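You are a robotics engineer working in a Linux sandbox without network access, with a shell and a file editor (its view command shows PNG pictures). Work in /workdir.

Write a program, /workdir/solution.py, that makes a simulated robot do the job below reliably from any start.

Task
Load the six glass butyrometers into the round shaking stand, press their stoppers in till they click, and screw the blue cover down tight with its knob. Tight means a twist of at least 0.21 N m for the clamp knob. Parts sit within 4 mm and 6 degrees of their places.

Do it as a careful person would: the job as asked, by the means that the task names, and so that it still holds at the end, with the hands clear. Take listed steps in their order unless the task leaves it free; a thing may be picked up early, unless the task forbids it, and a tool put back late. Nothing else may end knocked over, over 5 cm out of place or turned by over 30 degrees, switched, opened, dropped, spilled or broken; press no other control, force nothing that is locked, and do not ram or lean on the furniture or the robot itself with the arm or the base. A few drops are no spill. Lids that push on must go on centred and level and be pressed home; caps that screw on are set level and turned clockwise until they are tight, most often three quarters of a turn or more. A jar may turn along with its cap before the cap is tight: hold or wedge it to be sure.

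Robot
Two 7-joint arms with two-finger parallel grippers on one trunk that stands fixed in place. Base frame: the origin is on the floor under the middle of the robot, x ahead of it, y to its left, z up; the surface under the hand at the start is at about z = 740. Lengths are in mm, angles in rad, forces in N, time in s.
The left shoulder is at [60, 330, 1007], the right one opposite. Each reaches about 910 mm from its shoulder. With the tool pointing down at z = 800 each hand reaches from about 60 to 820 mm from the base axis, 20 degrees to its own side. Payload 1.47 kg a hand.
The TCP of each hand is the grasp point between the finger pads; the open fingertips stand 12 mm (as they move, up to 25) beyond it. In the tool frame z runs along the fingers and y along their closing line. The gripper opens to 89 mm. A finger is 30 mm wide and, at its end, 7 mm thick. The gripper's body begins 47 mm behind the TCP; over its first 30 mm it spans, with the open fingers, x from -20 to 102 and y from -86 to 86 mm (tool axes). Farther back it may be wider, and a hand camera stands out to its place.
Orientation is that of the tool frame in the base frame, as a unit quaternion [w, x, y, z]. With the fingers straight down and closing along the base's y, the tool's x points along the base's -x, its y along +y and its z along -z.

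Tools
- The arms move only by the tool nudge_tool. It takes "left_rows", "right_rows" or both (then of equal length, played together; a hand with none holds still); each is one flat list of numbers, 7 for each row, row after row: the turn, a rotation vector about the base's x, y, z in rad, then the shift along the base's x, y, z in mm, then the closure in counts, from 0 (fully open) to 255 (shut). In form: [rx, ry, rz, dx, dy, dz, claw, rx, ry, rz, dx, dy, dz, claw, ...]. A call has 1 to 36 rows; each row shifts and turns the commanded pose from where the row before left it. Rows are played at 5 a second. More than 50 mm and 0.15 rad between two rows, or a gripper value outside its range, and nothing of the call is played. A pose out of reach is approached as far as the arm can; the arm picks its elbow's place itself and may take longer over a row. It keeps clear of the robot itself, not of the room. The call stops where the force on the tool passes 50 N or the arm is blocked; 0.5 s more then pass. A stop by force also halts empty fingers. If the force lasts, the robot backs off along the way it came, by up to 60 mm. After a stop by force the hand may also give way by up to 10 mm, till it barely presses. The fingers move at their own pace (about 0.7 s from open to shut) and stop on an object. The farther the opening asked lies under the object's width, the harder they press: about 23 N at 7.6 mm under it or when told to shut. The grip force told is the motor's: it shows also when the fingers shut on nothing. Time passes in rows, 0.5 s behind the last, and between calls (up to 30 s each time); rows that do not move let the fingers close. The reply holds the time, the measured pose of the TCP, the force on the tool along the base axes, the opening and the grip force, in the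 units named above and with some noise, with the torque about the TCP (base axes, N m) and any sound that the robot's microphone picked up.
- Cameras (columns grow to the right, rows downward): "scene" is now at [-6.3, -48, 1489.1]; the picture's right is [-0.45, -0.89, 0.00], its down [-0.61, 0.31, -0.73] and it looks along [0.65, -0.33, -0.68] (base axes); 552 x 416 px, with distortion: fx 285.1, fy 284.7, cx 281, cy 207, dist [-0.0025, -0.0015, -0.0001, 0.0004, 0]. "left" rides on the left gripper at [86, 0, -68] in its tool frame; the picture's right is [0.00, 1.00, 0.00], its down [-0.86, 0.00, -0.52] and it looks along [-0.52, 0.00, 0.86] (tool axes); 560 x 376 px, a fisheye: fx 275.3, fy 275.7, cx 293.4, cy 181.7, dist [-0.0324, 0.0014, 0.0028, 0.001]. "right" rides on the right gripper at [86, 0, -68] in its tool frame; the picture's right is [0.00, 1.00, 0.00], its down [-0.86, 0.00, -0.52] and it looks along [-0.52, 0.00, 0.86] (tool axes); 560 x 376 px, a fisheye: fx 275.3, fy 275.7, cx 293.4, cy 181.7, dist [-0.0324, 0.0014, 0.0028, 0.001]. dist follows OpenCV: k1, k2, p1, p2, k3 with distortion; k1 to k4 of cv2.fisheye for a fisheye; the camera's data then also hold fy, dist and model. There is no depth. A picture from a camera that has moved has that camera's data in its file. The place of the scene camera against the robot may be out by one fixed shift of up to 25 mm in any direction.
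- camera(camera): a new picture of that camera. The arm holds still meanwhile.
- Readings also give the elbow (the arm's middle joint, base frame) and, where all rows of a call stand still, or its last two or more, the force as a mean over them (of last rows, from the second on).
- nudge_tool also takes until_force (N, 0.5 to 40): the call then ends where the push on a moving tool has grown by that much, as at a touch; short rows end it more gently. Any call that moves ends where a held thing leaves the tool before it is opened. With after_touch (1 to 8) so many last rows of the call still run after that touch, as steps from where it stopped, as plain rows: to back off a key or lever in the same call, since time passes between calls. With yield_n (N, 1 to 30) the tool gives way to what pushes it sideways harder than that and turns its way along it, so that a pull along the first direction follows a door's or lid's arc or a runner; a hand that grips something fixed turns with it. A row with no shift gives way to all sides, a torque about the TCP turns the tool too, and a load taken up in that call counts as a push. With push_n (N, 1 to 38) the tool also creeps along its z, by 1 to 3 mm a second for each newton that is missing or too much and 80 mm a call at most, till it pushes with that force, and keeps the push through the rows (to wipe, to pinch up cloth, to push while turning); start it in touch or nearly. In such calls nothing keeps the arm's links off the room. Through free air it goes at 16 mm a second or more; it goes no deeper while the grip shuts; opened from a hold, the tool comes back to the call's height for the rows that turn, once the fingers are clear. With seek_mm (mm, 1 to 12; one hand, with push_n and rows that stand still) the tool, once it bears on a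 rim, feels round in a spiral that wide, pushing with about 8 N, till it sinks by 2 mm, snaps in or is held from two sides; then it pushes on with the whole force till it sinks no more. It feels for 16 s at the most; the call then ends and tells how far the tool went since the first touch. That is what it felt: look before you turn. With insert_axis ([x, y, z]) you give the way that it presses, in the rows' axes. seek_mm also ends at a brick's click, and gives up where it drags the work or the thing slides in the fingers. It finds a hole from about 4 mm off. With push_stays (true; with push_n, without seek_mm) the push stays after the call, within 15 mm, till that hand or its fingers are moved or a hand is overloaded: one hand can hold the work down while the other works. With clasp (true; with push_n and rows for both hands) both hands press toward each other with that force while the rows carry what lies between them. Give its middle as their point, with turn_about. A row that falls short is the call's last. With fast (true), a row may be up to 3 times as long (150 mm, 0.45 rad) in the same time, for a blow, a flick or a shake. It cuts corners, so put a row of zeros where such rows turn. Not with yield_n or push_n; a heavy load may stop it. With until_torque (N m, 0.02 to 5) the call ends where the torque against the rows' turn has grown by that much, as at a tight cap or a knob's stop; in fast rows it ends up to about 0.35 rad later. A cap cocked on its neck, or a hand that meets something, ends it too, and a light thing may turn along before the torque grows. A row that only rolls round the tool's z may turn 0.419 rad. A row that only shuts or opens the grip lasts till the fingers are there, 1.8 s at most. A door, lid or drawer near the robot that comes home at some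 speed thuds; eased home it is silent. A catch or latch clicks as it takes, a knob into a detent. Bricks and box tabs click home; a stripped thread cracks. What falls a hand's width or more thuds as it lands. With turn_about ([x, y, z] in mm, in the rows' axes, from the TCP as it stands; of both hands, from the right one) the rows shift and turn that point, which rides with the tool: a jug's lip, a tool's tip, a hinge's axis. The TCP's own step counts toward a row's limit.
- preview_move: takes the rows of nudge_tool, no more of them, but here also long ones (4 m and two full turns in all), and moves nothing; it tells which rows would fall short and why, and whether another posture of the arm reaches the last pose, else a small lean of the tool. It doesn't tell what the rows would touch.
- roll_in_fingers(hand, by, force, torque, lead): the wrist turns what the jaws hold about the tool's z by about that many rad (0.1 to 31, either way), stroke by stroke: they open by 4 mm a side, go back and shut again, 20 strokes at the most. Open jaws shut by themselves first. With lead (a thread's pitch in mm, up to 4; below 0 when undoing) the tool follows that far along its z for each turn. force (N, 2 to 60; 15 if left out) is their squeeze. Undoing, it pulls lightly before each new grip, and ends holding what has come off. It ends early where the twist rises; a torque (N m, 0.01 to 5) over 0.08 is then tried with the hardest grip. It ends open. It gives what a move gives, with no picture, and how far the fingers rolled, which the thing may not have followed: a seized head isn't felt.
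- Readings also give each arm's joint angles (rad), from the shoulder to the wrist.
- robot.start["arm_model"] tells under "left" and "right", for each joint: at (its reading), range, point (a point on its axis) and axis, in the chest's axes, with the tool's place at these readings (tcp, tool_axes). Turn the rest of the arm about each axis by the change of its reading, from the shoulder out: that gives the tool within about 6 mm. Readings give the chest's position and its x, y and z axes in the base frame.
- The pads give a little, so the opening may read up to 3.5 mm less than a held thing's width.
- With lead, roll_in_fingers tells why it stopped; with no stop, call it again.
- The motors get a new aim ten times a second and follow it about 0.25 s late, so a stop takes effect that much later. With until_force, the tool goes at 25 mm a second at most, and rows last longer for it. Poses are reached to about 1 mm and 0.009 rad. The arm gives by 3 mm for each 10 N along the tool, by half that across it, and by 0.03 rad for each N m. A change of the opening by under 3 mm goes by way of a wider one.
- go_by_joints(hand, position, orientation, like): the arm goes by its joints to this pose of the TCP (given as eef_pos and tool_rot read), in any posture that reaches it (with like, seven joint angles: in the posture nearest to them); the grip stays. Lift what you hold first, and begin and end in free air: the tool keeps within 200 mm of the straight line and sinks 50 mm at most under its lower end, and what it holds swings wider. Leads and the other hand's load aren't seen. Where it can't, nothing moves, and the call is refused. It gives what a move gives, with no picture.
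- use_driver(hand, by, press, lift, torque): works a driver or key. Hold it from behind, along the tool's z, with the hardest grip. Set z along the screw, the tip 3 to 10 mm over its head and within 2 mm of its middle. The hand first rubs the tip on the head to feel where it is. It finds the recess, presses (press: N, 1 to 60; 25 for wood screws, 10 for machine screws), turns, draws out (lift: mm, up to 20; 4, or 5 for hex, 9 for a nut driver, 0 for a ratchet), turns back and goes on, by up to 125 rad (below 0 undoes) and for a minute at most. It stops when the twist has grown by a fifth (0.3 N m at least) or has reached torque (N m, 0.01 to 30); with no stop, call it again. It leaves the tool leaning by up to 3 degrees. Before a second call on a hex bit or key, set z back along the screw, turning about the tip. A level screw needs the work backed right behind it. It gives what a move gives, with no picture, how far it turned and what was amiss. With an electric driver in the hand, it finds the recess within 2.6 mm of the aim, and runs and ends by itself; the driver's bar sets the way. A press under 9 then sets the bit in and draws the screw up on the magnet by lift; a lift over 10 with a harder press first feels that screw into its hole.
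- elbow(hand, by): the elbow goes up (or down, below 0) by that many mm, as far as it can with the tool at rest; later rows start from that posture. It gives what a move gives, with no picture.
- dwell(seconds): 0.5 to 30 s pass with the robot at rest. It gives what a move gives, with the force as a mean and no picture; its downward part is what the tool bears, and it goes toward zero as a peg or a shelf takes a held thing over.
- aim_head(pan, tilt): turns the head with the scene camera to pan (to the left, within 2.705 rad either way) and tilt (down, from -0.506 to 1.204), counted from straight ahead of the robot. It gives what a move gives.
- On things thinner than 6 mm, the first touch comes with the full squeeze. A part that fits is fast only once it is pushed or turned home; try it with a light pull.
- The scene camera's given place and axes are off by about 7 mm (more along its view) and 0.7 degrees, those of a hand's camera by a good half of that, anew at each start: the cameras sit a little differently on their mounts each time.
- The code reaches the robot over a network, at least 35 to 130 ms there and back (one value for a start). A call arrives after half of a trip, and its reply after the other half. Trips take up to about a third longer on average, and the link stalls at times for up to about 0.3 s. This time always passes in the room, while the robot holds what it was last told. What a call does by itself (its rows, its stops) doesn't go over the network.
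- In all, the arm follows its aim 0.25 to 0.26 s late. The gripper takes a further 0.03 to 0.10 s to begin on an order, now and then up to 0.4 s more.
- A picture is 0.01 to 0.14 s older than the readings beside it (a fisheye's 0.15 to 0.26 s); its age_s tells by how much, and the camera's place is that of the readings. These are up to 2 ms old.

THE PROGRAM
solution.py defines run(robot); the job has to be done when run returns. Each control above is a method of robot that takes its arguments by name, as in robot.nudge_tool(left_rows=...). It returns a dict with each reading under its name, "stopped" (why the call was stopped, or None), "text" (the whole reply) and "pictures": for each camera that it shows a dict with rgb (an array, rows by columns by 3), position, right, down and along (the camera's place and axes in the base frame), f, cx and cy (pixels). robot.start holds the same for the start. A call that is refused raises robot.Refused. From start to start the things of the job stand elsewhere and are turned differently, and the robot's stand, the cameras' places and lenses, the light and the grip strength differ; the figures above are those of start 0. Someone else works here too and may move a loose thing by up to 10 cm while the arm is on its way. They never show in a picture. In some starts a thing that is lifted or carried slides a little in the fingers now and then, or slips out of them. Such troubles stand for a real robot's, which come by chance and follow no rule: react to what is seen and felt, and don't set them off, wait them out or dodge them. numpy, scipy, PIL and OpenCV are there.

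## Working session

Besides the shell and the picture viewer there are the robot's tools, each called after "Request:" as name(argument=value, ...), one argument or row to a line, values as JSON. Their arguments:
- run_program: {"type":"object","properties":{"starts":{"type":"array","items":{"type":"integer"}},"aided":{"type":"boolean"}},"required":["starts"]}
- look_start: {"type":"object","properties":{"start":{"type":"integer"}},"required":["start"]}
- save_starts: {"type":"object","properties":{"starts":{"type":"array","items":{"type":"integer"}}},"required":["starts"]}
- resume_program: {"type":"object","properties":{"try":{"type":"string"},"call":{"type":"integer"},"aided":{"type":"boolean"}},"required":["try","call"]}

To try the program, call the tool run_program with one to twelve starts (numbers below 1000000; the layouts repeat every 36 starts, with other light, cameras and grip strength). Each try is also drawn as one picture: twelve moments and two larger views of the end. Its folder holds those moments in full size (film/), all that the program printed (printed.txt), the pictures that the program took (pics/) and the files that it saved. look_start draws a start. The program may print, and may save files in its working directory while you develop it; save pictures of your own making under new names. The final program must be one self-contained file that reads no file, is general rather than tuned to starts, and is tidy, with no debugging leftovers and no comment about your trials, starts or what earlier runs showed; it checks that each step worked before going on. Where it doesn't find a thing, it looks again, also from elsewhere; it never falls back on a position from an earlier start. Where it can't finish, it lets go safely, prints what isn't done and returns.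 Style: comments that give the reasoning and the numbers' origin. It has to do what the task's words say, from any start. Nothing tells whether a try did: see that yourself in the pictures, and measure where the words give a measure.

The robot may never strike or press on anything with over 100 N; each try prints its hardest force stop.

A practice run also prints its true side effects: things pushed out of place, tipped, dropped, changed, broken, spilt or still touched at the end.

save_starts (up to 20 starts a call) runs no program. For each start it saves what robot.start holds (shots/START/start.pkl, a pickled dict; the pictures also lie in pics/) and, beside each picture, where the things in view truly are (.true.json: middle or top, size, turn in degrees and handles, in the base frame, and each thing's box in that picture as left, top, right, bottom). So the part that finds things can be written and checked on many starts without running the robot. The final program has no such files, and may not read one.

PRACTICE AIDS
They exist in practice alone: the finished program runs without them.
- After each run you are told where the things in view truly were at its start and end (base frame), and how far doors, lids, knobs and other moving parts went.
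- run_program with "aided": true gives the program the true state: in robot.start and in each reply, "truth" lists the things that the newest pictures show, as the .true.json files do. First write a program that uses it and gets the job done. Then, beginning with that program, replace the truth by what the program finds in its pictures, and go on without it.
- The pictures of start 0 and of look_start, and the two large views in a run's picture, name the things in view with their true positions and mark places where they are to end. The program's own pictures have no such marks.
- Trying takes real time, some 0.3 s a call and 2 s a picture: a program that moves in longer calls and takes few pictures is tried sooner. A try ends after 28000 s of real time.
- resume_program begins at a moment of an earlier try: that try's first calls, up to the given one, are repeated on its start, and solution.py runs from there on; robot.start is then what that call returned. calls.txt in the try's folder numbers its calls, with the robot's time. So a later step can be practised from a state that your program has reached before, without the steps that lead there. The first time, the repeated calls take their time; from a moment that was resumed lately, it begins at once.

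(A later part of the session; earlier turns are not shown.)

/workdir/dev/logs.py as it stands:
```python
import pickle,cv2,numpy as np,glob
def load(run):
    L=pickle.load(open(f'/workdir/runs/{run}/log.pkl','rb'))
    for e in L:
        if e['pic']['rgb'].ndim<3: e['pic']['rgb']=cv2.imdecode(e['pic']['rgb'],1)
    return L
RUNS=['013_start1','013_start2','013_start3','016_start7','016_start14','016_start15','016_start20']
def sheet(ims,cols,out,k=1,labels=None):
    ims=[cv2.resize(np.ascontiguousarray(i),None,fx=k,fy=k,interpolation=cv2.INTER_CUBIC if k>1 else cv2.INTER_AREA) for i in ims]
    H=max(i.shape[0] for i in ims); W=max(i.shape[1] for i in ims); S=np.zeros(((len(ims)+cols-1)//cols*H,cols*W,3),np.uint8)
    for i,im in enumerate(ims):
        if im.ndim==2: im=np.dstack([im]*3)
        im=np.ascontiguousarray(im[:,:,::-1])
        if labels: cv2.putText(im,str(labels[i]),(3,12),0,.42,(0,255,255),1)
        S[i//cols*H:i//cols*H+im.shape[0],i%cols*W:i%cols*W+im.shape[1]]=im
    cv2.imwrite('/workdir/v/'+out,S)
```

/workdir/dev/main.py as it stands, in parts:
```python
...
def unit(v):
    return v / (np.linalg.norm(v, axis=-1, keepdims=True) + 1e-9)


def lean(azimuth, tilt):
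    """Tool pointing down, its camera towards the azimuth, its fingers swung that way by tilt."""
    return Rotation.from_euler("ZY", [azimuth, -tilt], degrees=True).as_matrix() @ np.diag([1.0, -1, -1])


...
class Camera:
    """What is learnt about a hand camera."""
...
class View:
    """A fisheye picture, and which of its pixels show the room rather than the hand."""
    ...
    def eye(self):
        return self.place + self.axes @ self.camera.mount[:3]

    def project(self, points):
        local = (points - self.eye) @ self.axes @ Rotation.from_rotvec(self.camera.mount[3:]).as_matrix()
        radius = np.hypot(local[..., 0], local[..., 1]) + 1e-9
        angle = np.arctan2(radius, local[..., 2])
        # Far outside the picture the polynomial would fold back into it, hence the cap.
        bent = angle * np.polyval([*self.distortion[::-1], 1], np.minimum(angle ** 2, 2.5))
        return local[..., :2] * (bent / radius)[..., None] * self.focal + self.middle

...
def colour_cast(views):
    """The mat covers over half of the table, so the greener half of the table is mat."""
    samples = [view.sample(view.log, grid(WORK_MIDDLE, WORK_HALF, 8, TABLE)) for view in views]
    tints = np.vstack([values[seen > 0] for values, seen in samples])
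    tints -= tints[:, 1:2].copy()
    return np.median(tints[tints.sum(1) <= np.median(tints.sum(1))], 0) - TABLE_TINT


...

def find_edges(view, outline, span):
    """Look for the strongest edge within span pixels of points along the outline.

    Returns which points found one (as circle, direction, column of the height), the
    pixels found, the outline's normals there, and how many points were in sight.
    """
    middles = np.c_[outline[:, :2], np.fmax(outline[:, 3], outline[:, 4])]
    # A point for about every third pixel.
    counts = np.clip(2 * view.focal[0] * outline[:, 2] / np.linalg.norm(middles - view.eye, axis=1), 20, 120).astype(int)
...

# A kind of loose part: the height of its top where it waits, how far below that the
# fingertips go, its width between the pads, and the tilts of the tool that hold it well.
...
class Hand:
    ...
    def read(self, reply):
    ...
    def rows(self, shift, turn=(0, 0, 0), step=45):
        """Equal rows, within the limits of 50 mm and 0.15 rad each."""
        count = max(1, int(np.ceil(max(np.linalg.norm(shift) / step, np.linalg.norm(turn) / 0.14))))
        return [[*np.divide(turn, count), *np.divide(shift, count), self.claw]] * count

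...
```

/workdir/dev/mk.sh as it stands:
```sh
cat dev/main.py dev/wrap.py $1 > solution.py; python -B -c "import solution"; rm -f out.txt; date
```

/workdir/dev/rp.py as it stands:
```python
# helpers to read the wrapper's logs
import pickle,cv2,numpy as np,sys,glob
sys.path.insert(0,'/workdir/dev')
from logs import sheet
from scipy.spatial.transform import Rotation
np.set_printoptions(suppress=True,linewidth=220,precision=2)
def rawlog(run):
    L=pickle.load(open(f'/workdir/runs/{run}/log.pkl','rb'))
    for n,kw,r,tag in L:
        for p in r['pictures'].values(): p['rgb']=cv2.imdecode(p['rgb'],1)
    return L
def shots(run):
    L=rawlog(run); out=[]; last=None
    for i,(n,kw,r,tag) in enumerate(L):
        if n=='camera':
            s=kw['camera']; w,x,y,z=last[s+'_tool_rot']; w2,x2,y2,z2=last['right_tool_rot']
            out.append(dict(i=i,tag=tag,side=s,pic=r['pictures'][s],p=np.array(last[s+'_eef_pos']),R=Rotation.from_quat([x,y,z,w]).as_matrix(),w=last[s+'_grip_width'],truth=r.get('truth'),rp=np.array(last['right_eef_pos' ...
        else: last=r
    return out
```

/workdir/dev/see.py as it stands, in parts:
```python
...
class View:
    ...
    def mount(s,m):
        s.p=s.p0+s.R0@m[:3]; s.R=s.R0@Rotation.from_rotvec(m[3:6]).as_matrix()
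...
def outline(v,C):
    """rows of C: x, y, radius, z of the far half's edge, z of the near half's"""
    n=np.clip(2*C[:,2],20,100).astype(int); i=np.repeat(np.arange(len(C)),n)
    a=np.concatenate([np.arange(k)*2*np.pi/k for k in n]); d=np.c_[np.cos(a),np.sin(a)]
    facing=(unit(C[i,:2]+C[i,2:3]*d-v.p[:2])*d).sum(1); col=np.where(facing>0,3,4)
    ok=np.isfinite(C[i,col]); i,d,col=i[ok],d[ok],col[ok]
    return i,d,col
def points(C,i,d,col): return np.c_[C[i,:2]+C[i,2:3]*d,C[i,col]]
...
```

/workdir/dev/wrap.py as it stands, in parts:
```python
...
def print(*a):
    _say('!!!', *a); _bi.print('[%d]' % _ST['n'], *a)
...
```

Request:
run_program(
  starts=[23],
  aided=true,
)

```text
start 23: the program ran to its end; ended at 75 s after 53 calls; force stops 0; side effects: none; picture: runs/023_start23/film.png
truly, at the start (base frame, mm): shaking stand middle [659.0, -373.0, 865.0], turned -141.0 degrees; butyrometer middle [502.0, -446.0, 841.0], turned -135.0 degrees; butyrometer middle [442.0, -506.0, 841.0], turned -135.0 degrees; butyrometer middle [555.0, -499.0, 841.0], turned -135.0 degrees; butyrometer middle [495.0, -559.0, 841.0], turned -135.0 degrees; butyrometer middle [608.0, -552.0, 841.0], turned -135.0 degrees; butyrometer middle [548.0, -612.0, 841.0], turned -135.0 degrees; stand cover middle [854.0, -281.0, 755.0], turned -116.0 degrees; rubber stopper middle [646.0, -172.0, 759.0], turned -135.0 degrees; rubber stopper middle [688.0, -130.0, 759.0], turned -135.0 degrees; rubber stopper middle [682.0, -209.0, 759.0], turned -135.0 degrees; rubber stopper middle [725.0, -166.0, 759.0], turned -135.0 degrees; rubber stopper middle [719.0, -246.0, 759.0], turned -135.0 degrees; rubber stopper middle [762.0, -203.0, 759.0], turned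 -135.0 degrees; clamp knob middle [784.0, -115.0, 751.0], turned -123.0 degrees
truly, at the end (base frame, mm): shaking stand middle [633.0, -422.0, 865.0], turned -100.0 degrees; butyrometer middle [502.0, -446.0, 841.0], turned -135.0 degrees; butyrometer middle [442.0, -506.0, 841.0], turned -135.0 degrees; butyrometer middle [555.0, -499.0, 841.0], turned -135.0 degrees; butyrometer middle [495.0, -559.0, 841.0], turned -135.0 degrees; butyrometer middle [608.0, -552.0, 841.0], turned -135.0 degrees; butyrometer middle [548.0, -612.0, 841.0], turned -135.0 degrees; stand cover middle [854.0, -281.0, 755.0], turned -116.0 degrees; rubber stopper middle [646.0, -172.0, 759.0], turned -135.0 degrees; rubber stopper middle [688.0, -130.0, 759.0], turned -135.0 degrees; rubber stopper middle [682.0, -209.0, 759.0], turned -135.0 degrees; rubber stopper middle [725.0, -166.0, 759.0], turned -135.0 degrees; rubber stopper middle [719.0, -246.0, 759.0], turned -135.0 degrees; rubber stopper middle [762.0, -203.0, 759.0], turned -135.0 degrees; clamp knob middle [784.0, -115.0, 751.0], turned -123.0 degrees; leaflet middle [974.0, -544.0, 873.0], turned -133.0 degrees
329, in run
    try: _run(_Rec(robot))
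         ~~~~^^^^^^^^^^^^^
  File "solution.py", line 1343, in _run
    h.sink(16, 1, 9); _say('down', h.p - g); h.set_opening(30); h.rise(40); J.stand[:2] += shift; J.follow_stand(h.look())
                                                                                                  ~~~~~~~~~~~~~~^^^^^^^^^^
  File "solution.py", line 1301, in g
    try: r = f(self, *a, **k)
             ~^^^^^^^^^^^^^^^
  File "solution.py", line 887, in follow_stand
    raise Trouble("the stand is not where it was")
<run_path>.Trouble: the stand is not where it was
```

```bash
cd /workdir; tail -22 runs/023_start23/out.txt | sed "s/'name': 'shaking stand', //;s/'size': \[[^]]*\], //" | cut -c1-220
```

```text
[42 62]  lift [ 0.7 -0.7  1.8] 8.0 [-0.6, 0.9, -10.3] [0.02, 0.01, 0.03] [{'centre': [659.0, -373.0, 865.0], 'yaw': -142.0, 'tilt': 0, 'foot_top_z': [740.0, 990.0]}]
[44 63]  lift [ 0.8 -0.7  5.3] 8.0 [-0.9, 0.4, -11.3] [0.01, 0.04, -0.01] [{'centre': [659.0, -373.0, 865.0], 'yaw': -143.0, 'tilt': 0, 'foot_top_z': [740.0, 990.0]}]
[46 65]  lift [ 1.2 -0.8  8.9] 7.8 [1.5, 1.1, -9.0] [0.04, -0.05, 0.03] [{'centre': [659.0, -372.0, 865.0], 'yaw': -143.0, 'tilt': 0, 'foot_top_z': [740.0, 990.0]}]
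[48 68]  moved [ 46.5 -71.   20.2] [-2.3, 3.0, 5.5] [{'centre': [682.0, -412.0, 882.0], 'yaw': -140.0, 'tilt': 19, 'foot_top_z': [738.0, 1027.0]}]
[49 71]     > nudge_tool {'until_force': 9} | row 10: touch | [] F [-3.8, 2.6, -0.3] z [704.3, -443.2, 1014.4] 
[49 71]  down [ 46.8 -71.5  21.3]
[53 75]  follow_stand view
[53 75]     fit Fit([ 703.4 -442.6   -0.4] 0.00 122)
[53 75]  Traceback (most recent call last):
  File "solution.py", line 1329, in run
    try: _run(_Rec(robot))
         ~~~~^^^^^^^^^^^^^
  File "solution.py", line 1343, in _run
    h.sink(16, 1, 9); _say('down', h.p - g); h.set_opening(30); h.rise(40); J.stand[:2] += shift; J.follow_stand(h.look())
                                                                                                  ~~~~~~~~~~~~~~^^^^^^^^^^
  File "solution.py", line 1301, in g
    try: r = f(self, *a, **k)
             ~^^^^^^^^^^^^^^^
  File "solution.py", line 887, in follow_stand
    raise Trouble("the stand is not where it was")
<run_path>.Trouble: the stand is not where it was
```

```bash
cd /workdir; cp dev/main.py dev/main_v1.py; python - <<'E'
s=open('dev/main.py').read()
def rep(a,b,n=1):
    global s
    assert s.count(a)==n,(a,s.count(a))
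    s=s.replace(a,b)
a=s.index("def find_edges(view, outline, span):"); b=s.index("# A kind of loose part:")
new='''# Each of the two ways to trace a model in a view returns a function that gives
# points on the model's outline, and the outline's normals there in the picture.

def trace_circles(view, outline):
    middles = np.c_[outline[:, :2], np.fmax(outline[:, 3], outline[:, 4])]
    # A point for about every third pixel.
    counts = np.clip(2 * view.focal[0] * outline[:, 2] / np.linalg.norm(middles - view.eye, axis=1), 20, 120).astype(int)
    circle = np.repeat(np.arange(len(outline)), counts)
    angles = np.concatenate([np.arange(n) * 2 * np.pi / n for n in counts])
    outward = np.c_[np.cos(angles), np.sin(angles)]
    far = ((outline[circle, :2] + outline[circle, 2:3] * outward - view.eye[:2]) * outward).sum(1) > 0
    column = np.where(far, 3, 4)
    shown = np.isfinite(outline[circle, column])
    circle, outward, column = circle[shown], outward[shown], column[shown]

    def locate(rows):
        return np.c_[rows[circle, :2] + rows[circle, 2:3] * outward, rows[circle, column]]

    onward = np.cross([0, 0, 0.1], np.c_[outward, np.zeros(len(outward))])
    return locate, unit(view.project(locate(outline) + onward) - view.project(locate(outline)))[:, ::-1] * [1, -1]


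def trace_cylinders(view, rims):
    """A cylinder's outline is the hull of its two rims; where two overlap, neither shows an edge."""
    pixels = view.project(rims).astype(np.float32)
    hulls = [cv2.convexHull(points, returnPoints=False)[:, 0] for points in pixels]
    marks = []
    for k, hull in enumerate(hulls):
        for a, b in zip(hull, np.roll(hull, -1)):
            count = int(np.linalg.norm(pixels[k, b] - pixels[k, a]) / 3) + 1
            for share in (np.arange(count) + 0.5) / count:
                pixel = tuple(map(float, pixels[k, a] + share * (pixels[k, b] - pixels[k, a])))
                if all(cv2.pointPolygonTest(pixels[m, other], pixel, True) < -1 for m, other in enumerate(hulls) if m != k):
                    marks.append((k, a, b, share))
    k, a, b, share = map(np.array, zip(*marks))

    def locate(points):
        return points[k, a] + share[:, None] * (points[k, b] - points[k, a])

    return locate, unit(pixels[k, b] - pixels[k, a])[:, ::-1] * [1, -1]


def find_edges(view, points, normals, span):
    """Look for the strongest edge within span pixels of each point, along its normal.

    Returns which points found one, the pixels found, and how many points were in sight.
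    """
    pixels = view.project(points)
    steps = np.arange(-span - 0.5, span + 0.51, 0.25)
    probes = (pixels[:, None] + steps[:, None] * normals[:, None]).astype(np.float32)
    seen = cv2.remap(view.free, probes, None, cv2.INTER_NEAREST).min(1) > 0
    light = np.stack([map_coordinates(s, [probes[..., 1], probes[..., 0]], prefilter=False) for s in view.splines], -1)
    tones = light / (3 * (np.abs(light).mean(1, keepdims=True) + 8) ** (2 / 3))    # scaled like the square roots
    change = np.linalg.norm(tones[:, 4:] - tones[:, :-4], axis=-1)     # over one pixel
    peak = change.argmax(1)
    # The grain makes changes of up to about 0.3.
    good = seen & (peak > 0) & (peak < change.shape[1] - 1) & (change.max(1) > 0.45)
    peak = np.clip(peak, 1, change.shape[1] - 2)
    before, at, after = (change[np.arange(len(peak)), peak + i] for i in (-1, 0, 1))
    offsets = steps[peak + 2] + 0.25 * (before - after) / (2 * (before - 2 * at + after) - 1e-9)
    return good, pixels + normals * offsets[:, None], seen.sum()


Fit = namedtuple("Fit", "values support seen")
# Support is the share of an outline that lies on edges.  Chance gives about 0.25,
# a round look-alike about 0.5, and the right thing in free sight over 0.8.
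SURE = 0.62       # to tell what a thing is
STILL_THERE = 0.4  # to confirm a known thing that is partly hidden


def fit(views, model, guess, spans=(4, 2.5, 1.5), camera=None, trace=trace_circles):
    """Adjust the values of model(values) until its outline lies on the edges in the views.

    With camera, the last six values are that camera's mount.
    """
    def misses(values):
        if camera:
            camera.mount = values[-6:].copy()
        shape = model(values)
        return np.concatenate([((view.project(locate(shape)) - pixels) * normals).sum(1)[good]
                               for view, (locate, normals), (good, pixels, _) in zip(views, traces, edges)])

    values = np.array(guess, float)
    for span in spans:
        shape = model(values)
        traces = [trace(view, shape) for view in views]
        edges = [find_edges(view, locate(shape), normals, span) for view, (locate, normals) in zip(views, traces)]
        seen = sum(found[2] for found in edges)
        if len(misses(values)) < len(values) + 8:
            return Fit(values, 0.0, seen)
        values = least_squares(misses, values, loss="cauchy", f_scale=span / 5, x_scale="jac", max_nfev=15).x
        remaining = misses(values)
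    return Fit(values, (np.abs(remaining) < 0.8).sum() / max(seen, 20), seen)


'''
s=s[:a]+new+s[b:]
open('dev/main.py','w').write(s)
E
cat >> dev/rp.py <<'E'
class Replay:
    class Refused(Exception): pass
    def __init__(s,L): s.L=L; s.i=0; s.start=L[0][2]
    def __getattr__(s,n):
        def call(**kw):
            s.i+=1
            assert s.L[s.i][0]==n,(s.i,n,s.L[s.i][0]); return s.L[s.i][2]
        return call
def calibrated(run):
    import main,re
    t=[l for l in open(f'/workdir/runs/{run}/out.txt') if '= calibrate' in l][-1]
    v=[np.array(x.split(),float) for x in re.findall(r'\[([-\d\. e]+)\]',t)[-3:]]
    cam=main.Camera(); cam.mount=np.r_[v[0],v[1]/1000]; S=shots(run)
    for s in S: s['cam']=cam if s['side']=='right' else main.Camera()
    cam.cast=main.colour_cast([mk(s) for s in S[:3]]); return S
def mk(s):
    import main
    return main.View(s['pic'],s['cam'],s['p'],s['R'],s['w'])
E
cat > dev/s1.py <<'E'
from rp import *; from main import *; import time
def frame_of(axis): return Rotation.align_vectors([axis],[[0,0,1]])[0].as_matrix()
def rims(profile,top,axis):
    a=np.linspace(0,2*np.pi,24,endpoint=False); u=unit(np.cross(axis,[0.8,0.5,0.33])); ring=np.outer(np.cos(a),u)+np.outer(np.sin(a),np.cross(axis,u))
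    return np.array([np.vstack([top+r*ring-d*axis for d in ds]) for r,*ds in profile])
def draw(v,R,k=4):
    loc,n=trace_cylinders(v,R); return v.project(loc(R))
if __name__=='__main__':
  ims=[]
  for run in ('021_start1','021_start5','021_start23'):
    S=calibrated(run); V=[mk(s) for s in S[-3:]]
    for t in S[-3]['truth']:
        if t['name']!='rubber stopper': continue
        c=np.array(t['centre']); res=[]; t0=time.time()
        for tilt in (0,35,65,90,180):
            for h in range(0,360,30 if 0<tilt<180 else 360):
                ax=lean(h,tilt)[:,2]*-1
                model=lambda x:rims([(10,0,13.5),(6.5,13.5,26)],x[:3]+13*unit(x[3:]),unit(x[3:]))
                f=fit(V,model,np.r_[c+[1.5,-1.5,2],ax],(5,2.5,1.5),trace=trace_cylinders); res.append(f)
        res.sort(key=lambda f:-f.support); f=res[0]; ax=unit(f.values[3:]); other=[g for g in res if unit(g.values[3:])@ax<0.9]
        m2=lambda x:rims([(x[6],0,x[7]),(x[8],x[7],x[9])],x[:3]+13*unit(x[3:6]),unit(x[3:6]))
        g=fit(V,m2,np.r_[f.values,10,13.5,6.5,26],(2,1.5),trace=trace_cylinders)
        print(run,c,t['tilt'],'|',f.values[:3]-c,'%.0f sup %.2f other %.2f n %d'%(np.degrees(np.arccos(ax[2])),f.support,other[0].support,len(res)-len(other)),g.values[6:],'%.2f %.1fs'%(g.support,time.time()-t0))
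E
cd dev; python s1.py
```

```text
021_start1 [ 645. -172.  766.] 76 | [-0.79  1.73 -3.61] 47 sup 0.91 other 0.90 n 5 [ 9.93 11.23  5.61 23.82] 1.00 2.2s
021_start1 [ 688. -130.  759.] 0 | [0.53 0.94 0.56] 2 sup 0.90 other 0.88 n 12 [10.09  9.3   6.5  26.  ] 0.87 2.1s
021_start1 [ 674. -241.  753.] 180 | [  2.82   1.67 -11.06] 13 sup 0.75 other 0.71 n 5 [  9.37 -13.78   4.39  13.9 ] 0.51 2.2s
021_start1 [ 725. -167.  759.] 0 | [-0.6   0.92  1.09] 1 sup 0.97 other 0.91 n 11 [10.01  9.78  6.5  26.  ] 0.98 2.1s
021_start1 [ 717. -250.  766.] 49 | [ 1.1   0.95 -4.28] 30 sup 0.99 other 0.90 n 8 [ 9.86 11.94  5.47 27.14] 0.98 2.2s
021_start1 [ 806. -178.  750.] 90 | [ 1.59  0.71 -1.45] 55 sup 0.87 other 0.79 n 6 [10.   10.67  5.66 23.88] 1.00 2.2s
021_start5 [ 616. -194.  750.] 90 | [ -3.75   0.5  -11.89] 88 sup 0.81 other 0.63 n 4 [ 9.26 13.21  4.38 25.47] 0.92 2.2s
021_start5 [ 720. -116.  753.] 180 | [ -0.39   0.83 -12.54] 2 sup 0.90 other 0.71 n 9 [ 9.89 21.58  6.5  26.  ] 0.83 2.2s
021_start5 [ 682. -208.  759.] 0 | [-0.13 -0.49  3.1 ] 3 sup 0.99 other 0.99 n 4 [10.13 24.3   6.5  26.  ] 0.99 2.4s
021_start5 [ 729. -164.  764.] 35 | [-0.1   0.11 -0.45] 21 sup 1.00 other 0.84 n 12 [10.04 11.7   5.74 23.34] 1.00 2.5s
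021_start5 [ 719. -246.  759.] 0 | [-0.88  0.62 -0.68] 1 sup 1.00 other 1.00 n 8 [10.22 13.66  6.5  26.  ] 1.00 2.3s
021_start5 [ 776. -140.  750.] 90 | [-6.73 -3.58 -7.81] 17 sup 0.77 other 0.74 n 15 [ 9.85 11.66  4.71 17.63] 0.68 2.3s
021_start23 [ 648. -176.  765.] 33 | [-1.12  0.6  -0.33] 29 sup 0.95 other 0.92 n 6 [10.18 12.27  5.83 22.85] 0.85 2.3s
021_start23 [ 687. -129.  759.] 0 | [-0.44 -0.21  2.08] 2 sup 0.97 other 0.97 n 10 [10.14 12.28  6.5  26.  ] 0.97 2.3s
021_start23 [ 668. -242.  753.] 180 | [ -1.06  -1.57 -15.23] 8 sup 0.97 other 0.75 n 7 [   9.85 7357.85    6.5    26.  ] 0.97 2.3s
021_start23 [ 766. -133.  750.] 90 | [  1.73   2.   -12.68] 86 sup 0.83 other 0.75 n 5 [ 9.75 11.74  5.39 24.09] 0.82 2.2s
021_start23 [ 744. -229.  753.] 180 | [  1.5   -6.32 -13.16] 36 sup 0.77 other 0.68 n 1 [ 9.7  18.    6.51 26.04] 0.84 2.2s
021_start23 [ 772. -237.  753.] 180 | [  2.79  -1.   -12.55] 17 sup 0.79 other 0.65 n 7 [ 9.9  10.64  8.65 20.82] 0.74 2.2s
```

```bash
cd /workdir && ls && ls dev && wc -l dev/main.py && sed -n 1,420p dev/main.py
```

```text
dev
pics
runs
shots
solution.py
start0
v
bundle.pkl
crop.py
ev.py
exp.py
geo.py
kin.py
lib0.py
lib1.py
lik.py
lik2.py
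logs.py
m1.py
m2.py
m3.py
m4.py
main.py
main_v1.py
mk.sh
mount0.npy
mounts.pkl
p1.py
plan.py
proto.py
rp.py
s1.py
see.py
sheet.py
skel.py
summ.py
t1.py
t10.py
t2.py
t3.py
t4.py
t5.py
t6.py
t7.py
t8.py
t9.py
tr.py
u1.py
u2.py
wrap.py
x1.py
x2.py
1277 dev/main.py
"""Load six butyrometers into the shaking stand, stopper them and clamp the cover on.

The right hand does the work and finds everything with its own camera.  The left
hand only lends its camera, to see the pockets in the underside of the cover.

All parts are round and stand upright, so each is modelled as a few level circles.
A coarse search by colour or by edges proposes places; fitting the circles to the
edges in the pictures then measures and confirms them.

Every step is checked.  A failed check raises Trouble: the hand puts back what it
holds, looks over the table anew and takes that step again.

Lengths are in mm and in the base frame.  Angles are in rad, but the azimuth and
tilt of the tool are in degrees.
"""
from collections import namedtuple

import cv2
import numpy as np
from scipy.ndimage import distance_transform_edt, map_coordinates, maximum_filter, spline_filter
from scipy.optimize import least_squares
from scipy.spatial.transform import Rotation


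class Trouble(Exception):
    """A step did not go as it should."""


# ---------------------------------------------------------------- the parts
# The table's height is given.  The sizes of the parts are as measured in
# calibrated pictures and by touch.

TABLE = 740.0
PLATE = TABLE + 126.2         # upper plate of the stand
POST_TOP = TABLE + 203        # the 16 mm post in its middle ...
STUD_TOP = TABLE + 250        # ... goes on as an 8 mm stud
HOLE_CIRCLE = 52.0            # radius on which its six holes lie
TUBE_TOP = TABLE + 196        # the same in the rack and in the stand
TUBE_LENGTH = 190.0
STOPPER_HOME = TUBE_TOP + 14  # top of a stopper that has clicked in
STOPPER_LENGTH = 26.0
COVER_HEIGHT = 30.0           # up to the top of its hub
COVER_HOME = TABLE + 235.5    # hub's top with the stoppers in the 5 mm deep pockets
KNOB_HEIGHT = 23.0
KNOB_SET = TABLE + 266        # knob's top where it rests on the start of the thread
KNOB_HOME = COVER_HOME + KNOB_HEIGHT
THREAD_PITCH = 1.25           # M8
TWIST = 0.29                  # N m: the 0.21 asked for, and four times the sensor's noise

EMPTY, LOADED, STOPPERED = range(3)   # what a hole of the stand holds

# An outline has a row for each circle: x, y, radius, height of the half that is
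# farther from the camera, height of the nearer half.  An upright cylinder seen
# from above is bounded by the far half of its top and the near half of its foot.
UNSEEN = np.nan


def tube_outline(x, y, top):
    """Top of the milk, top of the tan layer under it, and the rack's hole."""
    return np.array([[x, y, 10.65, top - 27.1, top - 27.1],
                     [x, y, 10.5, UNSEEN, top - 61],
                     [x, y, 13.0, UNSEEN, top - 72.5]])


def stopper_outline(x, y, top):
    return np.array([[x, y, 10.0, top - 2, top - 13.7]])


def cover_outline(x, y, top):
    return np.array([[x, y, 71.8, top - 21, top - 21.4]])


def underside_outline(x, y, bottom):
    return np.array([[x, y, 72.0, bottom, bottom + 7]])


def knob_outline(x, y, top):
    return np.array([[x, y, 15.9, top - 2.6, top - 22.8]])


def hole_places(stand):
    angles = stand[2] + np.arange(6) * np.pi / 3
    return stand[:2] + HOLE_CIRCLE * np.c_[np.cos(angles), np.sin(angles)]


def stand_outline(stand, holes):
    """The stand at (x, y, turn), with what its holes hold."""
    rows = [[stand[0], stand[1], 72.0, PLATE, UNSEEN]]
    for (x, y), held in zip(hole_places(stand), holes):
        rows.append([x, y, 12.5, UNSEEN, PLATE])
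        if held == LOADED:
            rows.extend(tube_outline(x, y, TUBE_TOP)[:2])
        elif held == STOPPERED:
            rows.extend(stopper_outline(x, y, STOPPER_HOME))
    return np.array(rows)


# ---------------------------------------------------------------- reach and room

# From the arm model: the shoulder, the length from the TCP back to the flange's
# pivot, the wrist's sideways step there, and the stretched arm up to the wrist.
SHOULDER = np.array([60.0, -330.0, 1007.0])
HAND_LENGTH, WRIST_STEP, ARM_LENGTH = 246.8, 76.0, 648.8
FINGERTIP = 24.0              # so far beyond the TCP the half shut fingers end
FINGER_HALF_WIDTH = 15.0
FULL_OPENING = 89.0
CRUISE = STUD_TOP + 50        # TCP height at which fingers and a small load clear the stud

# Middle and half side of the square of table that the right arm can work on.
WORK_MIDDLE, WORK_HALF = np.array([660.0, -350.0]), 380


def unit(v):
    return v / (np.linalg.norm(v, axis=-1, keepdims=True) + 1e-9)


def lean(azimuth, tilt):
    """Tool pointing down, its camera towards the azimuth, its fingers swung that way by tilt."""
    return Rotation.from_euler("ZY", [azimuth, -tilt], degrees=True).as_matrix() @ np.diag([1.0, -1, -1])


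def hand_boxes(opening):
    """One side of the gripper as boxes in the tool frame (low corner, high corner).

    Five boxes for the finger and its links, three for the body, one for the plug
    at its back and one for the camera.
    """
    h = opening / 2
    return np.array([[-15, h, -18, 15, h + 7, 24], [-9, h + 7, -20, 9, h + 14, 14],
                     [-13, h + 3, -55, 13, h + 19, -13], [-9, h + 19, -45, 9, h + 36, -22],
                     [-9, h + 36, -70, 9, h + 54, -33], [-20, -1, -62, 20, 58, -48],
                     [-25, -1, -75, 25, 58, -62], [-38, -1, -150, 38, 58, -75],
                     [-58, -1, -115, -20, 25, -72], [20, -1, -110, 104, 25, -47]], float)


def pivot_and_wrist(p, R):
    axis = R[:, 2]
    pivot = p - HAND_LENGTH * axis
    inward = SHOULDER - pivot
    return pivot, pivot + WRIST_STEP * unit(inward - axis * (inward @ axis))


def spare_reach(p, R):
    return ARM_LENGTH - np.linalg.norm(pivot_and_wrist(p, R)[1] - SHOULDER)


def within_reach(p, R):
    """p, drawn level towards the shoulder until the arm reaches it with a little to spare."""
    p = np.array(p, float)
    step = 2 * unit((SHOULDER - p) * [1, 1, 0])
    for _ in range(150):
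        if spare_reach(p, R) >= 6:
            break
        p += step
    return p


def rod(xy, radius, foot, top):
    """An upright obstacle as balls: rows of x, y, z, radius."""
    last = top - 0.6 * radius
    return np.array([[*xy[:2], z, radius] for z in [*np.arange(foot, last, radius), last]])


def hoop(xy, radius, z, thickness):
    angles = np.linspace(0, 2 * np.pi, 24, endpoint=False)
    return np.array([[xy[0] + radius * np.cos(a), xy[1] + radius * np.sin(a), z, thickness] for a in angles])


def hand_gap(p, R, opening, balls):
    local = (balls[:, :3] - p) @ R
    local[:, 1] = np.abs(local[:, 1])
    boxes = hand_boxes(opening)
    outside = np.maximum(np.maximum(boxes[:, :3] - local[:, None], local[:, None] - boxes[:, 3:]), 0)
    return (np.linalg.norm(outside, axis=2).min(1) - balls[:, 3]).min()


def arm_gap(p, R, balls):
    """Room round the wrist and the end of the forearm, which are taken as five balls."""
    pivot, wrist = pivot_and_wrist(p, R)
    back = unit(SHOULDER - wrist)
    arm = np.array([[*(pivot + 60 * R[:, 2]), 48], [*pivot, 62], [*wrist, 75],
                    [*(wrist + 70 * back), 75], [*(wrist + 140 * back), 70]])
    return (np.linalg.norm(balls[:, None, :3] - arm[:, :3], axis=2) - arm[:, 3] - balls[:, 3:]).min()


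def grasp_point(xy, tip, R):
    """The TCP that sets the pads astride the upright axis at xy, their lowest corner at height tip."""
    cos, sin = -R[2, 2], R[2, 0]
    # The part of the pads that reaches lowest: 16 mm beyond the TCP, and farther back with more tilt.
    pad = R @ [-min(8.0, np.degrees(np.arcsin(sin)) / 4), 0, 16]
    return np.array([xy[0] - pad[0], xy[1] - pad[1], tip + FINGERTIP * cos + FINGER_HALF_WIDTH * sin])


# A place that the hand must get to: the fingertips' height there, how far it must
# be able to rise from it, and the obstacles around it.
Spot = namedtuple("Spot", "xy tip rise balls")


def ease(spot, opening, R):
    """Above 0 where the pose is possible; about 1 with 25 mm of reach to spare, 12 mm
    of room at the hand and 30 mm at the arm, whose elbow the robot places itself."""
    p = grasp_point(spot.xy, spot.tip, R)
    margins = np.array([min(spare_reach(p, R), spare_reach(p + [0, 0, spot.rise], R)) / 25,
                        hand_gap(p, R, opening, spot.balls) / 12, arm_gap(p, R, spot.balls) / 30])
    worst = min(margins.min(), 1)
    return worst + 0.1 * np.minimum(margins, 1.6).sum() if worst > 0 else worst - 1


def choose_leans(spots, opening, tilts):
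    """An orientation for each spot, all of one tilt, so that a part stays upright between them."""
    azimuths = np.arange(-80, 61, 10)     # what the last joint's range allows
    best, best_score = None, -np.inf
    for tilt in tilts:
        eases = np.array([[ease(spot, opening, lean(a, tilt)) for a in azimuths] for spot in spots])
        # Other things being equal: little tilt, and the camera facing away from the shoulder.
        scores = eases - 0.0025 * tilt - 0.0008 * np.abs(azimuths + 20)
        score = scores.max(1).min() + 0.1 * scores.max(1).sum()
        if eases.max(1).min() > 0 and score > best_score:
            best, best_score = [lean(azimuths[i], tilt) for i in scores.argmax(1)], score
    if best is None:
        raise Trouble("the hand has no reach or no room for this")
    return best


def detour(start, end, posts, reachable):
    """A way point that takes a hanging tube from start to end, wide of the posts (x, y, radius)."""
    def gap(a, b):
        along = np.clip((posts[:, :2] - a) @ (b - a) / max((b - a) @ (b - a), 1e-9), 0, 1)
        return (np.linalg.norm(a + along[:, None] * (b - a) - posts[:, :2], axis=1) - posts[:, 2]).min()

    def merit(via):
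        # 28 mm from the tube's axis is room enough; beyond that the shorter way wins.
        length = np.linalg.norm(via - start) + np.linalg.norm(end - via)
        return min(gap(start, via), gap(via, end), 28) - 0.02 * length

    options = grid((start + end) / 2, 140, 10, 0)[..., :2].reshape(-1, 2)
    for via in sorted(options, key=merit, reverse=True):
        if reachable(via) and min(gap(start, via), gap(via, end)) > 14:
            return via
    raise Trouble("there is no free way for the tube")


# ---------------------------------------------------------------- seeing

class Camera:
    """What is learnt about a hand camera."""
    PLACE = np.array([86.0, 0, -68])      # in the tool frame, as given

    def __init__(self):
        self.mount = np.zeros(6)          # shift and turn against its given pose, in its own axes
        self.cast = np.zeros(3)           # colour cast, as logarithms


class View:
    """A fisheye picture, and which of its pixels show the room rather than the hand."""

    def __init__(self, picture, camera, p, R, opening):
        self.camera, self.p, self.R, self.opening = camera, p, R, opening
        self.place = np.array(picture["position"], float)
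        self.axes = Rotation.from_matrix(np.array([picture[k] for k in ("right", "down", "along")]).T).as_matrix()
        self.focal = np.array([picture["f"], picture["fy"]])
        self.middle = np.array([picture["cx"], picture["cy"]])
        self.distortion = picture["dist"]
        rgb = picture["rgb"].astype(np.float32)
        # Square roots even out the grain, the power 1.5 leaves a blurred edge in its true
        # place, and differences of logarithms don't depend on the brightness.
        self.tone = np.sqrt(rgb)
        self.splines = [spline_filter(rgb[..., c] ** 1.5) for c in range(3)]
        self.log = np.log(cv2.GaussianBlur(rgb, (0, 0), 0.7) + 4)
        self.mask_hand()

    def mask_hand(self):
        free = np.zeros(self.tone.shape[:2], np.uint8)
        cv2.circle(free, tuple(int(c) for c in self.middle), int(1.03 * self.focal[0]), 1, -1)  # the lens's circle
        free[[0, -1]] = free[:, [0, -1]] = 0
        lattice = np.stack(np.meshgrid(*[[0, 0.5, 1]] * 3), -1).reshape(-1, 3)
        for box in hand_boxes(self.opening)[:7]:
            for side in (1, -1):
                corners = self.project(self.p + (box[:3] + lattice * (box[3:] - box[:3])) * [1, side, 1] @ self.R.T)
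                cv2.fillConvexPoly(free, cv2.convexHull(corners.round().astype(np.int32)), 0)
        self.free = cv2.erode(free, np.ones((5, 5))).astype(np.float32)

    @property
    def eye(self):
        return self.place + self.axes @ self.camera.mount[:3]

    def project(self, points):
        local = (points - self.eye) @ self.axes @ Rotation.from_rotvec(self.camera.mount[3:]).as_matrix()
        radius = np.hypot(local[..., 0], local[..., 1]) + 1e-9
        angle = np.arctan2(radius, local[..., 2])
        # Far outside the picture the polynomial would fold back into it, hence the cap.
        bent = angle * np.polyval([*self.distortion[::-1], 1], np.minimum(angle ** 2, 2.5))
        return local[..., :2] * (bent / radius)[..., None] * self.focal + self.middle

    def sample(self, image, points):
        """The image's values at a 2-D array of points, and whether each point is in sight."""
        pixels = self.project(points).astype(np.float32)
        return cv2.remap(image, pixels, None, cv2.INTER_LINEAR), cv2.remap(self.free, pixels, None, cv2.INTER_NEAREST)

    def colours(self):
        return np.moveaxis(self.log - self.camera.cast.astype(np.float32), 2, 0)


def ramp(value, low, high):
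    return np.clip((value - low) / (high - low), 0, 1)


# Colour maps, from 0 to 1.  Each ramp lies about midway between the part's colour
# and its surroundings', in logarithms of the white-balanced channels.
TABLE_TINT = np.array([-0.175, 0, -0.115])    # the green mat against the gripper's white housing


def orange(view):
    r, g, b = view.colours()
    return ramp(r - g, 0.35, 0.55) * ramp(g - b, 0.15, 0.35)


def blue(view):
    r, g, b = view.colours()
    return ramp(b - np.maximum(r, g), 0.12, 0.3)


def green(view):
    r, g, b = view.colours()
    return ramp(g - (r + b) / 2, 0.06, 0.1) * ramp(g - r, 0.0, 0.05)


def black(view):
    mat = green(view)
    lit = view.log[..., 1][mat * view.free > 0.9]
    return ramp((np.median(lit) if lit.size else 0) - view.log.max(2), 0.1, 0.5) * (1 - mat)


def white(view):
    return ramp(np.ptp(view.colours(), axis=0), 0.3, 0.15) * (1 - green(view))


def tan(view):
    """How much yellower than grey, leaving out the stoppers' orange."""
    r, g, b = view.colours()
    return np.where(r - g > 0.35, 0, np.minimum(r, g) - b)


def colour_cast(views):
    """The mat covers over half of the table, so the greener half of the table is mat."""
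    samples = [view.sample(view.log, grid(WORK_MIDDLE, WORK_HALF, 8, TABLE)) for view in views]
    tints = np.vstack([values[seen > 0] for values, seen in samples])
    tints -= tints[:, 1:2].copy()
    return np.median(tints[tints.sum(1) <= np.median(tints.sum(1))], 0) - TABLE_TINT


def grid(middle, half, step, z):
    steps = np.arange(-half, half + step / 2, step)
    x, y = np.meshgrid(middle[0] + steps, middle[1] + steps, indexing="ij")
    return np.stack([x, y, np.full_like(x, z)], -1)


def top_view(views, colour, points):
    """A colour map on a level plane, averaged over the views: what lies in that plane stays sharp."""
    values, seen = np.moveaxis([view.sample(colour(view), points) for view in views], 1, 0)
    return (values * seen).sum(0) / np.maximum(seen.sum(0), 1)


def peaks(score, least, apart):
    """Indices of the local maxima, best first."""
    cells = np.argwhere((score == maximum_filter(score, apart)) & (score > least))
    return sorted(map(tuple, cells), key=lambda cell: -score[cell])


CELL = 2    # mm; step of the coarse searches, fine enough for the fit to take over


def search_discs(views, middle, half, colour, z, inner, outer):
    """Places at height z that have the colour out to radius inner, and not just beyond radius outer."""
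    points = grid(middle, half, CELL, z)
    radius = np.linalg.norm(grid((0, 0), CELL * (outer // CELL + 4), CELL, 0), axis=-1)
    disc, surround = radius <= inner, (radius >= outer) & (radius <= outer + 6)
    score = cv2.filter2D(top_view(views, colour, points), -1, disc / disc.sum() - surround / surround.sum())
    return [points[cell][:2] for cell in peaks(score, 0.3, 2 * (inner // CELL) + 1)]


def search_stoppers(views, middle, half):
    return search_discs(views, middle, half, orange, TABLE + 27, 7, 15)


def search_cover(views, middle, half, top=TABLE + COVER_HEIGHT):
    return search_discs(views, middle, half, blue, top - 21, 66, 80)


def search_knob(views, middle, half):
    return search_discs(views, middle, half, black, TABLE + 12, 12, 23)


def search_tubes(views, middle, half):
    """The glass hardly shows; a tube is a tan band over the rack with white milk above it."""
    points = grid(middle, half, CELL, TUBE_TOP - 66.5)
    total = count = 0
    for view in views:
        tint, milk = tan(view), white(view)
        level = (view.eye - points) * [1, 1, 0]
        away, facing = np.linalg.norm(level, axis=-1), unit(level)
        across = np.cross(facing, [0, 0, 1])
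        band = np.mean([view.sample(tint, points + 11 * (np.cos(a) * facing + np.sin(a) * across))[0]
                        for a in (-0.7, 0, 0.7)], 0)
        above, above_seen = view.sample(tint, points + 11 * facing + [0, 0, 13])
        below, below_seen = view.sample(tint, points + 16 * facing - [0, 0, 6])
        column = np.min([view.sample(milk, points + [0, 0, z])[0] for z in (22, 30, 39)], 0)
        # From straight above the milk hides the band, and from afar it is too thin.
        usable = above_seen * below_seen * (away > 0.25 * (view.eye[2] - PLATE)) * (away < 420)
        total = total + usable * column * np.clip(band - np.maximum(above, below), -0.1, 0.3)
        count = count + usable
    score = total / np.maximum(count, min(len(views), 2))
    return [points[cell][:2] for cell in peaks(score, 0.04, 11)]


def search_stand(views, middle, half, holes, turn):
    """Likely poses of the stand, within 30 degrees of turn.

    Its steel may look white, grey or green, so only the directions of edges count.
    They are held as complex numbers of twice their angle, which drops their sign.
```

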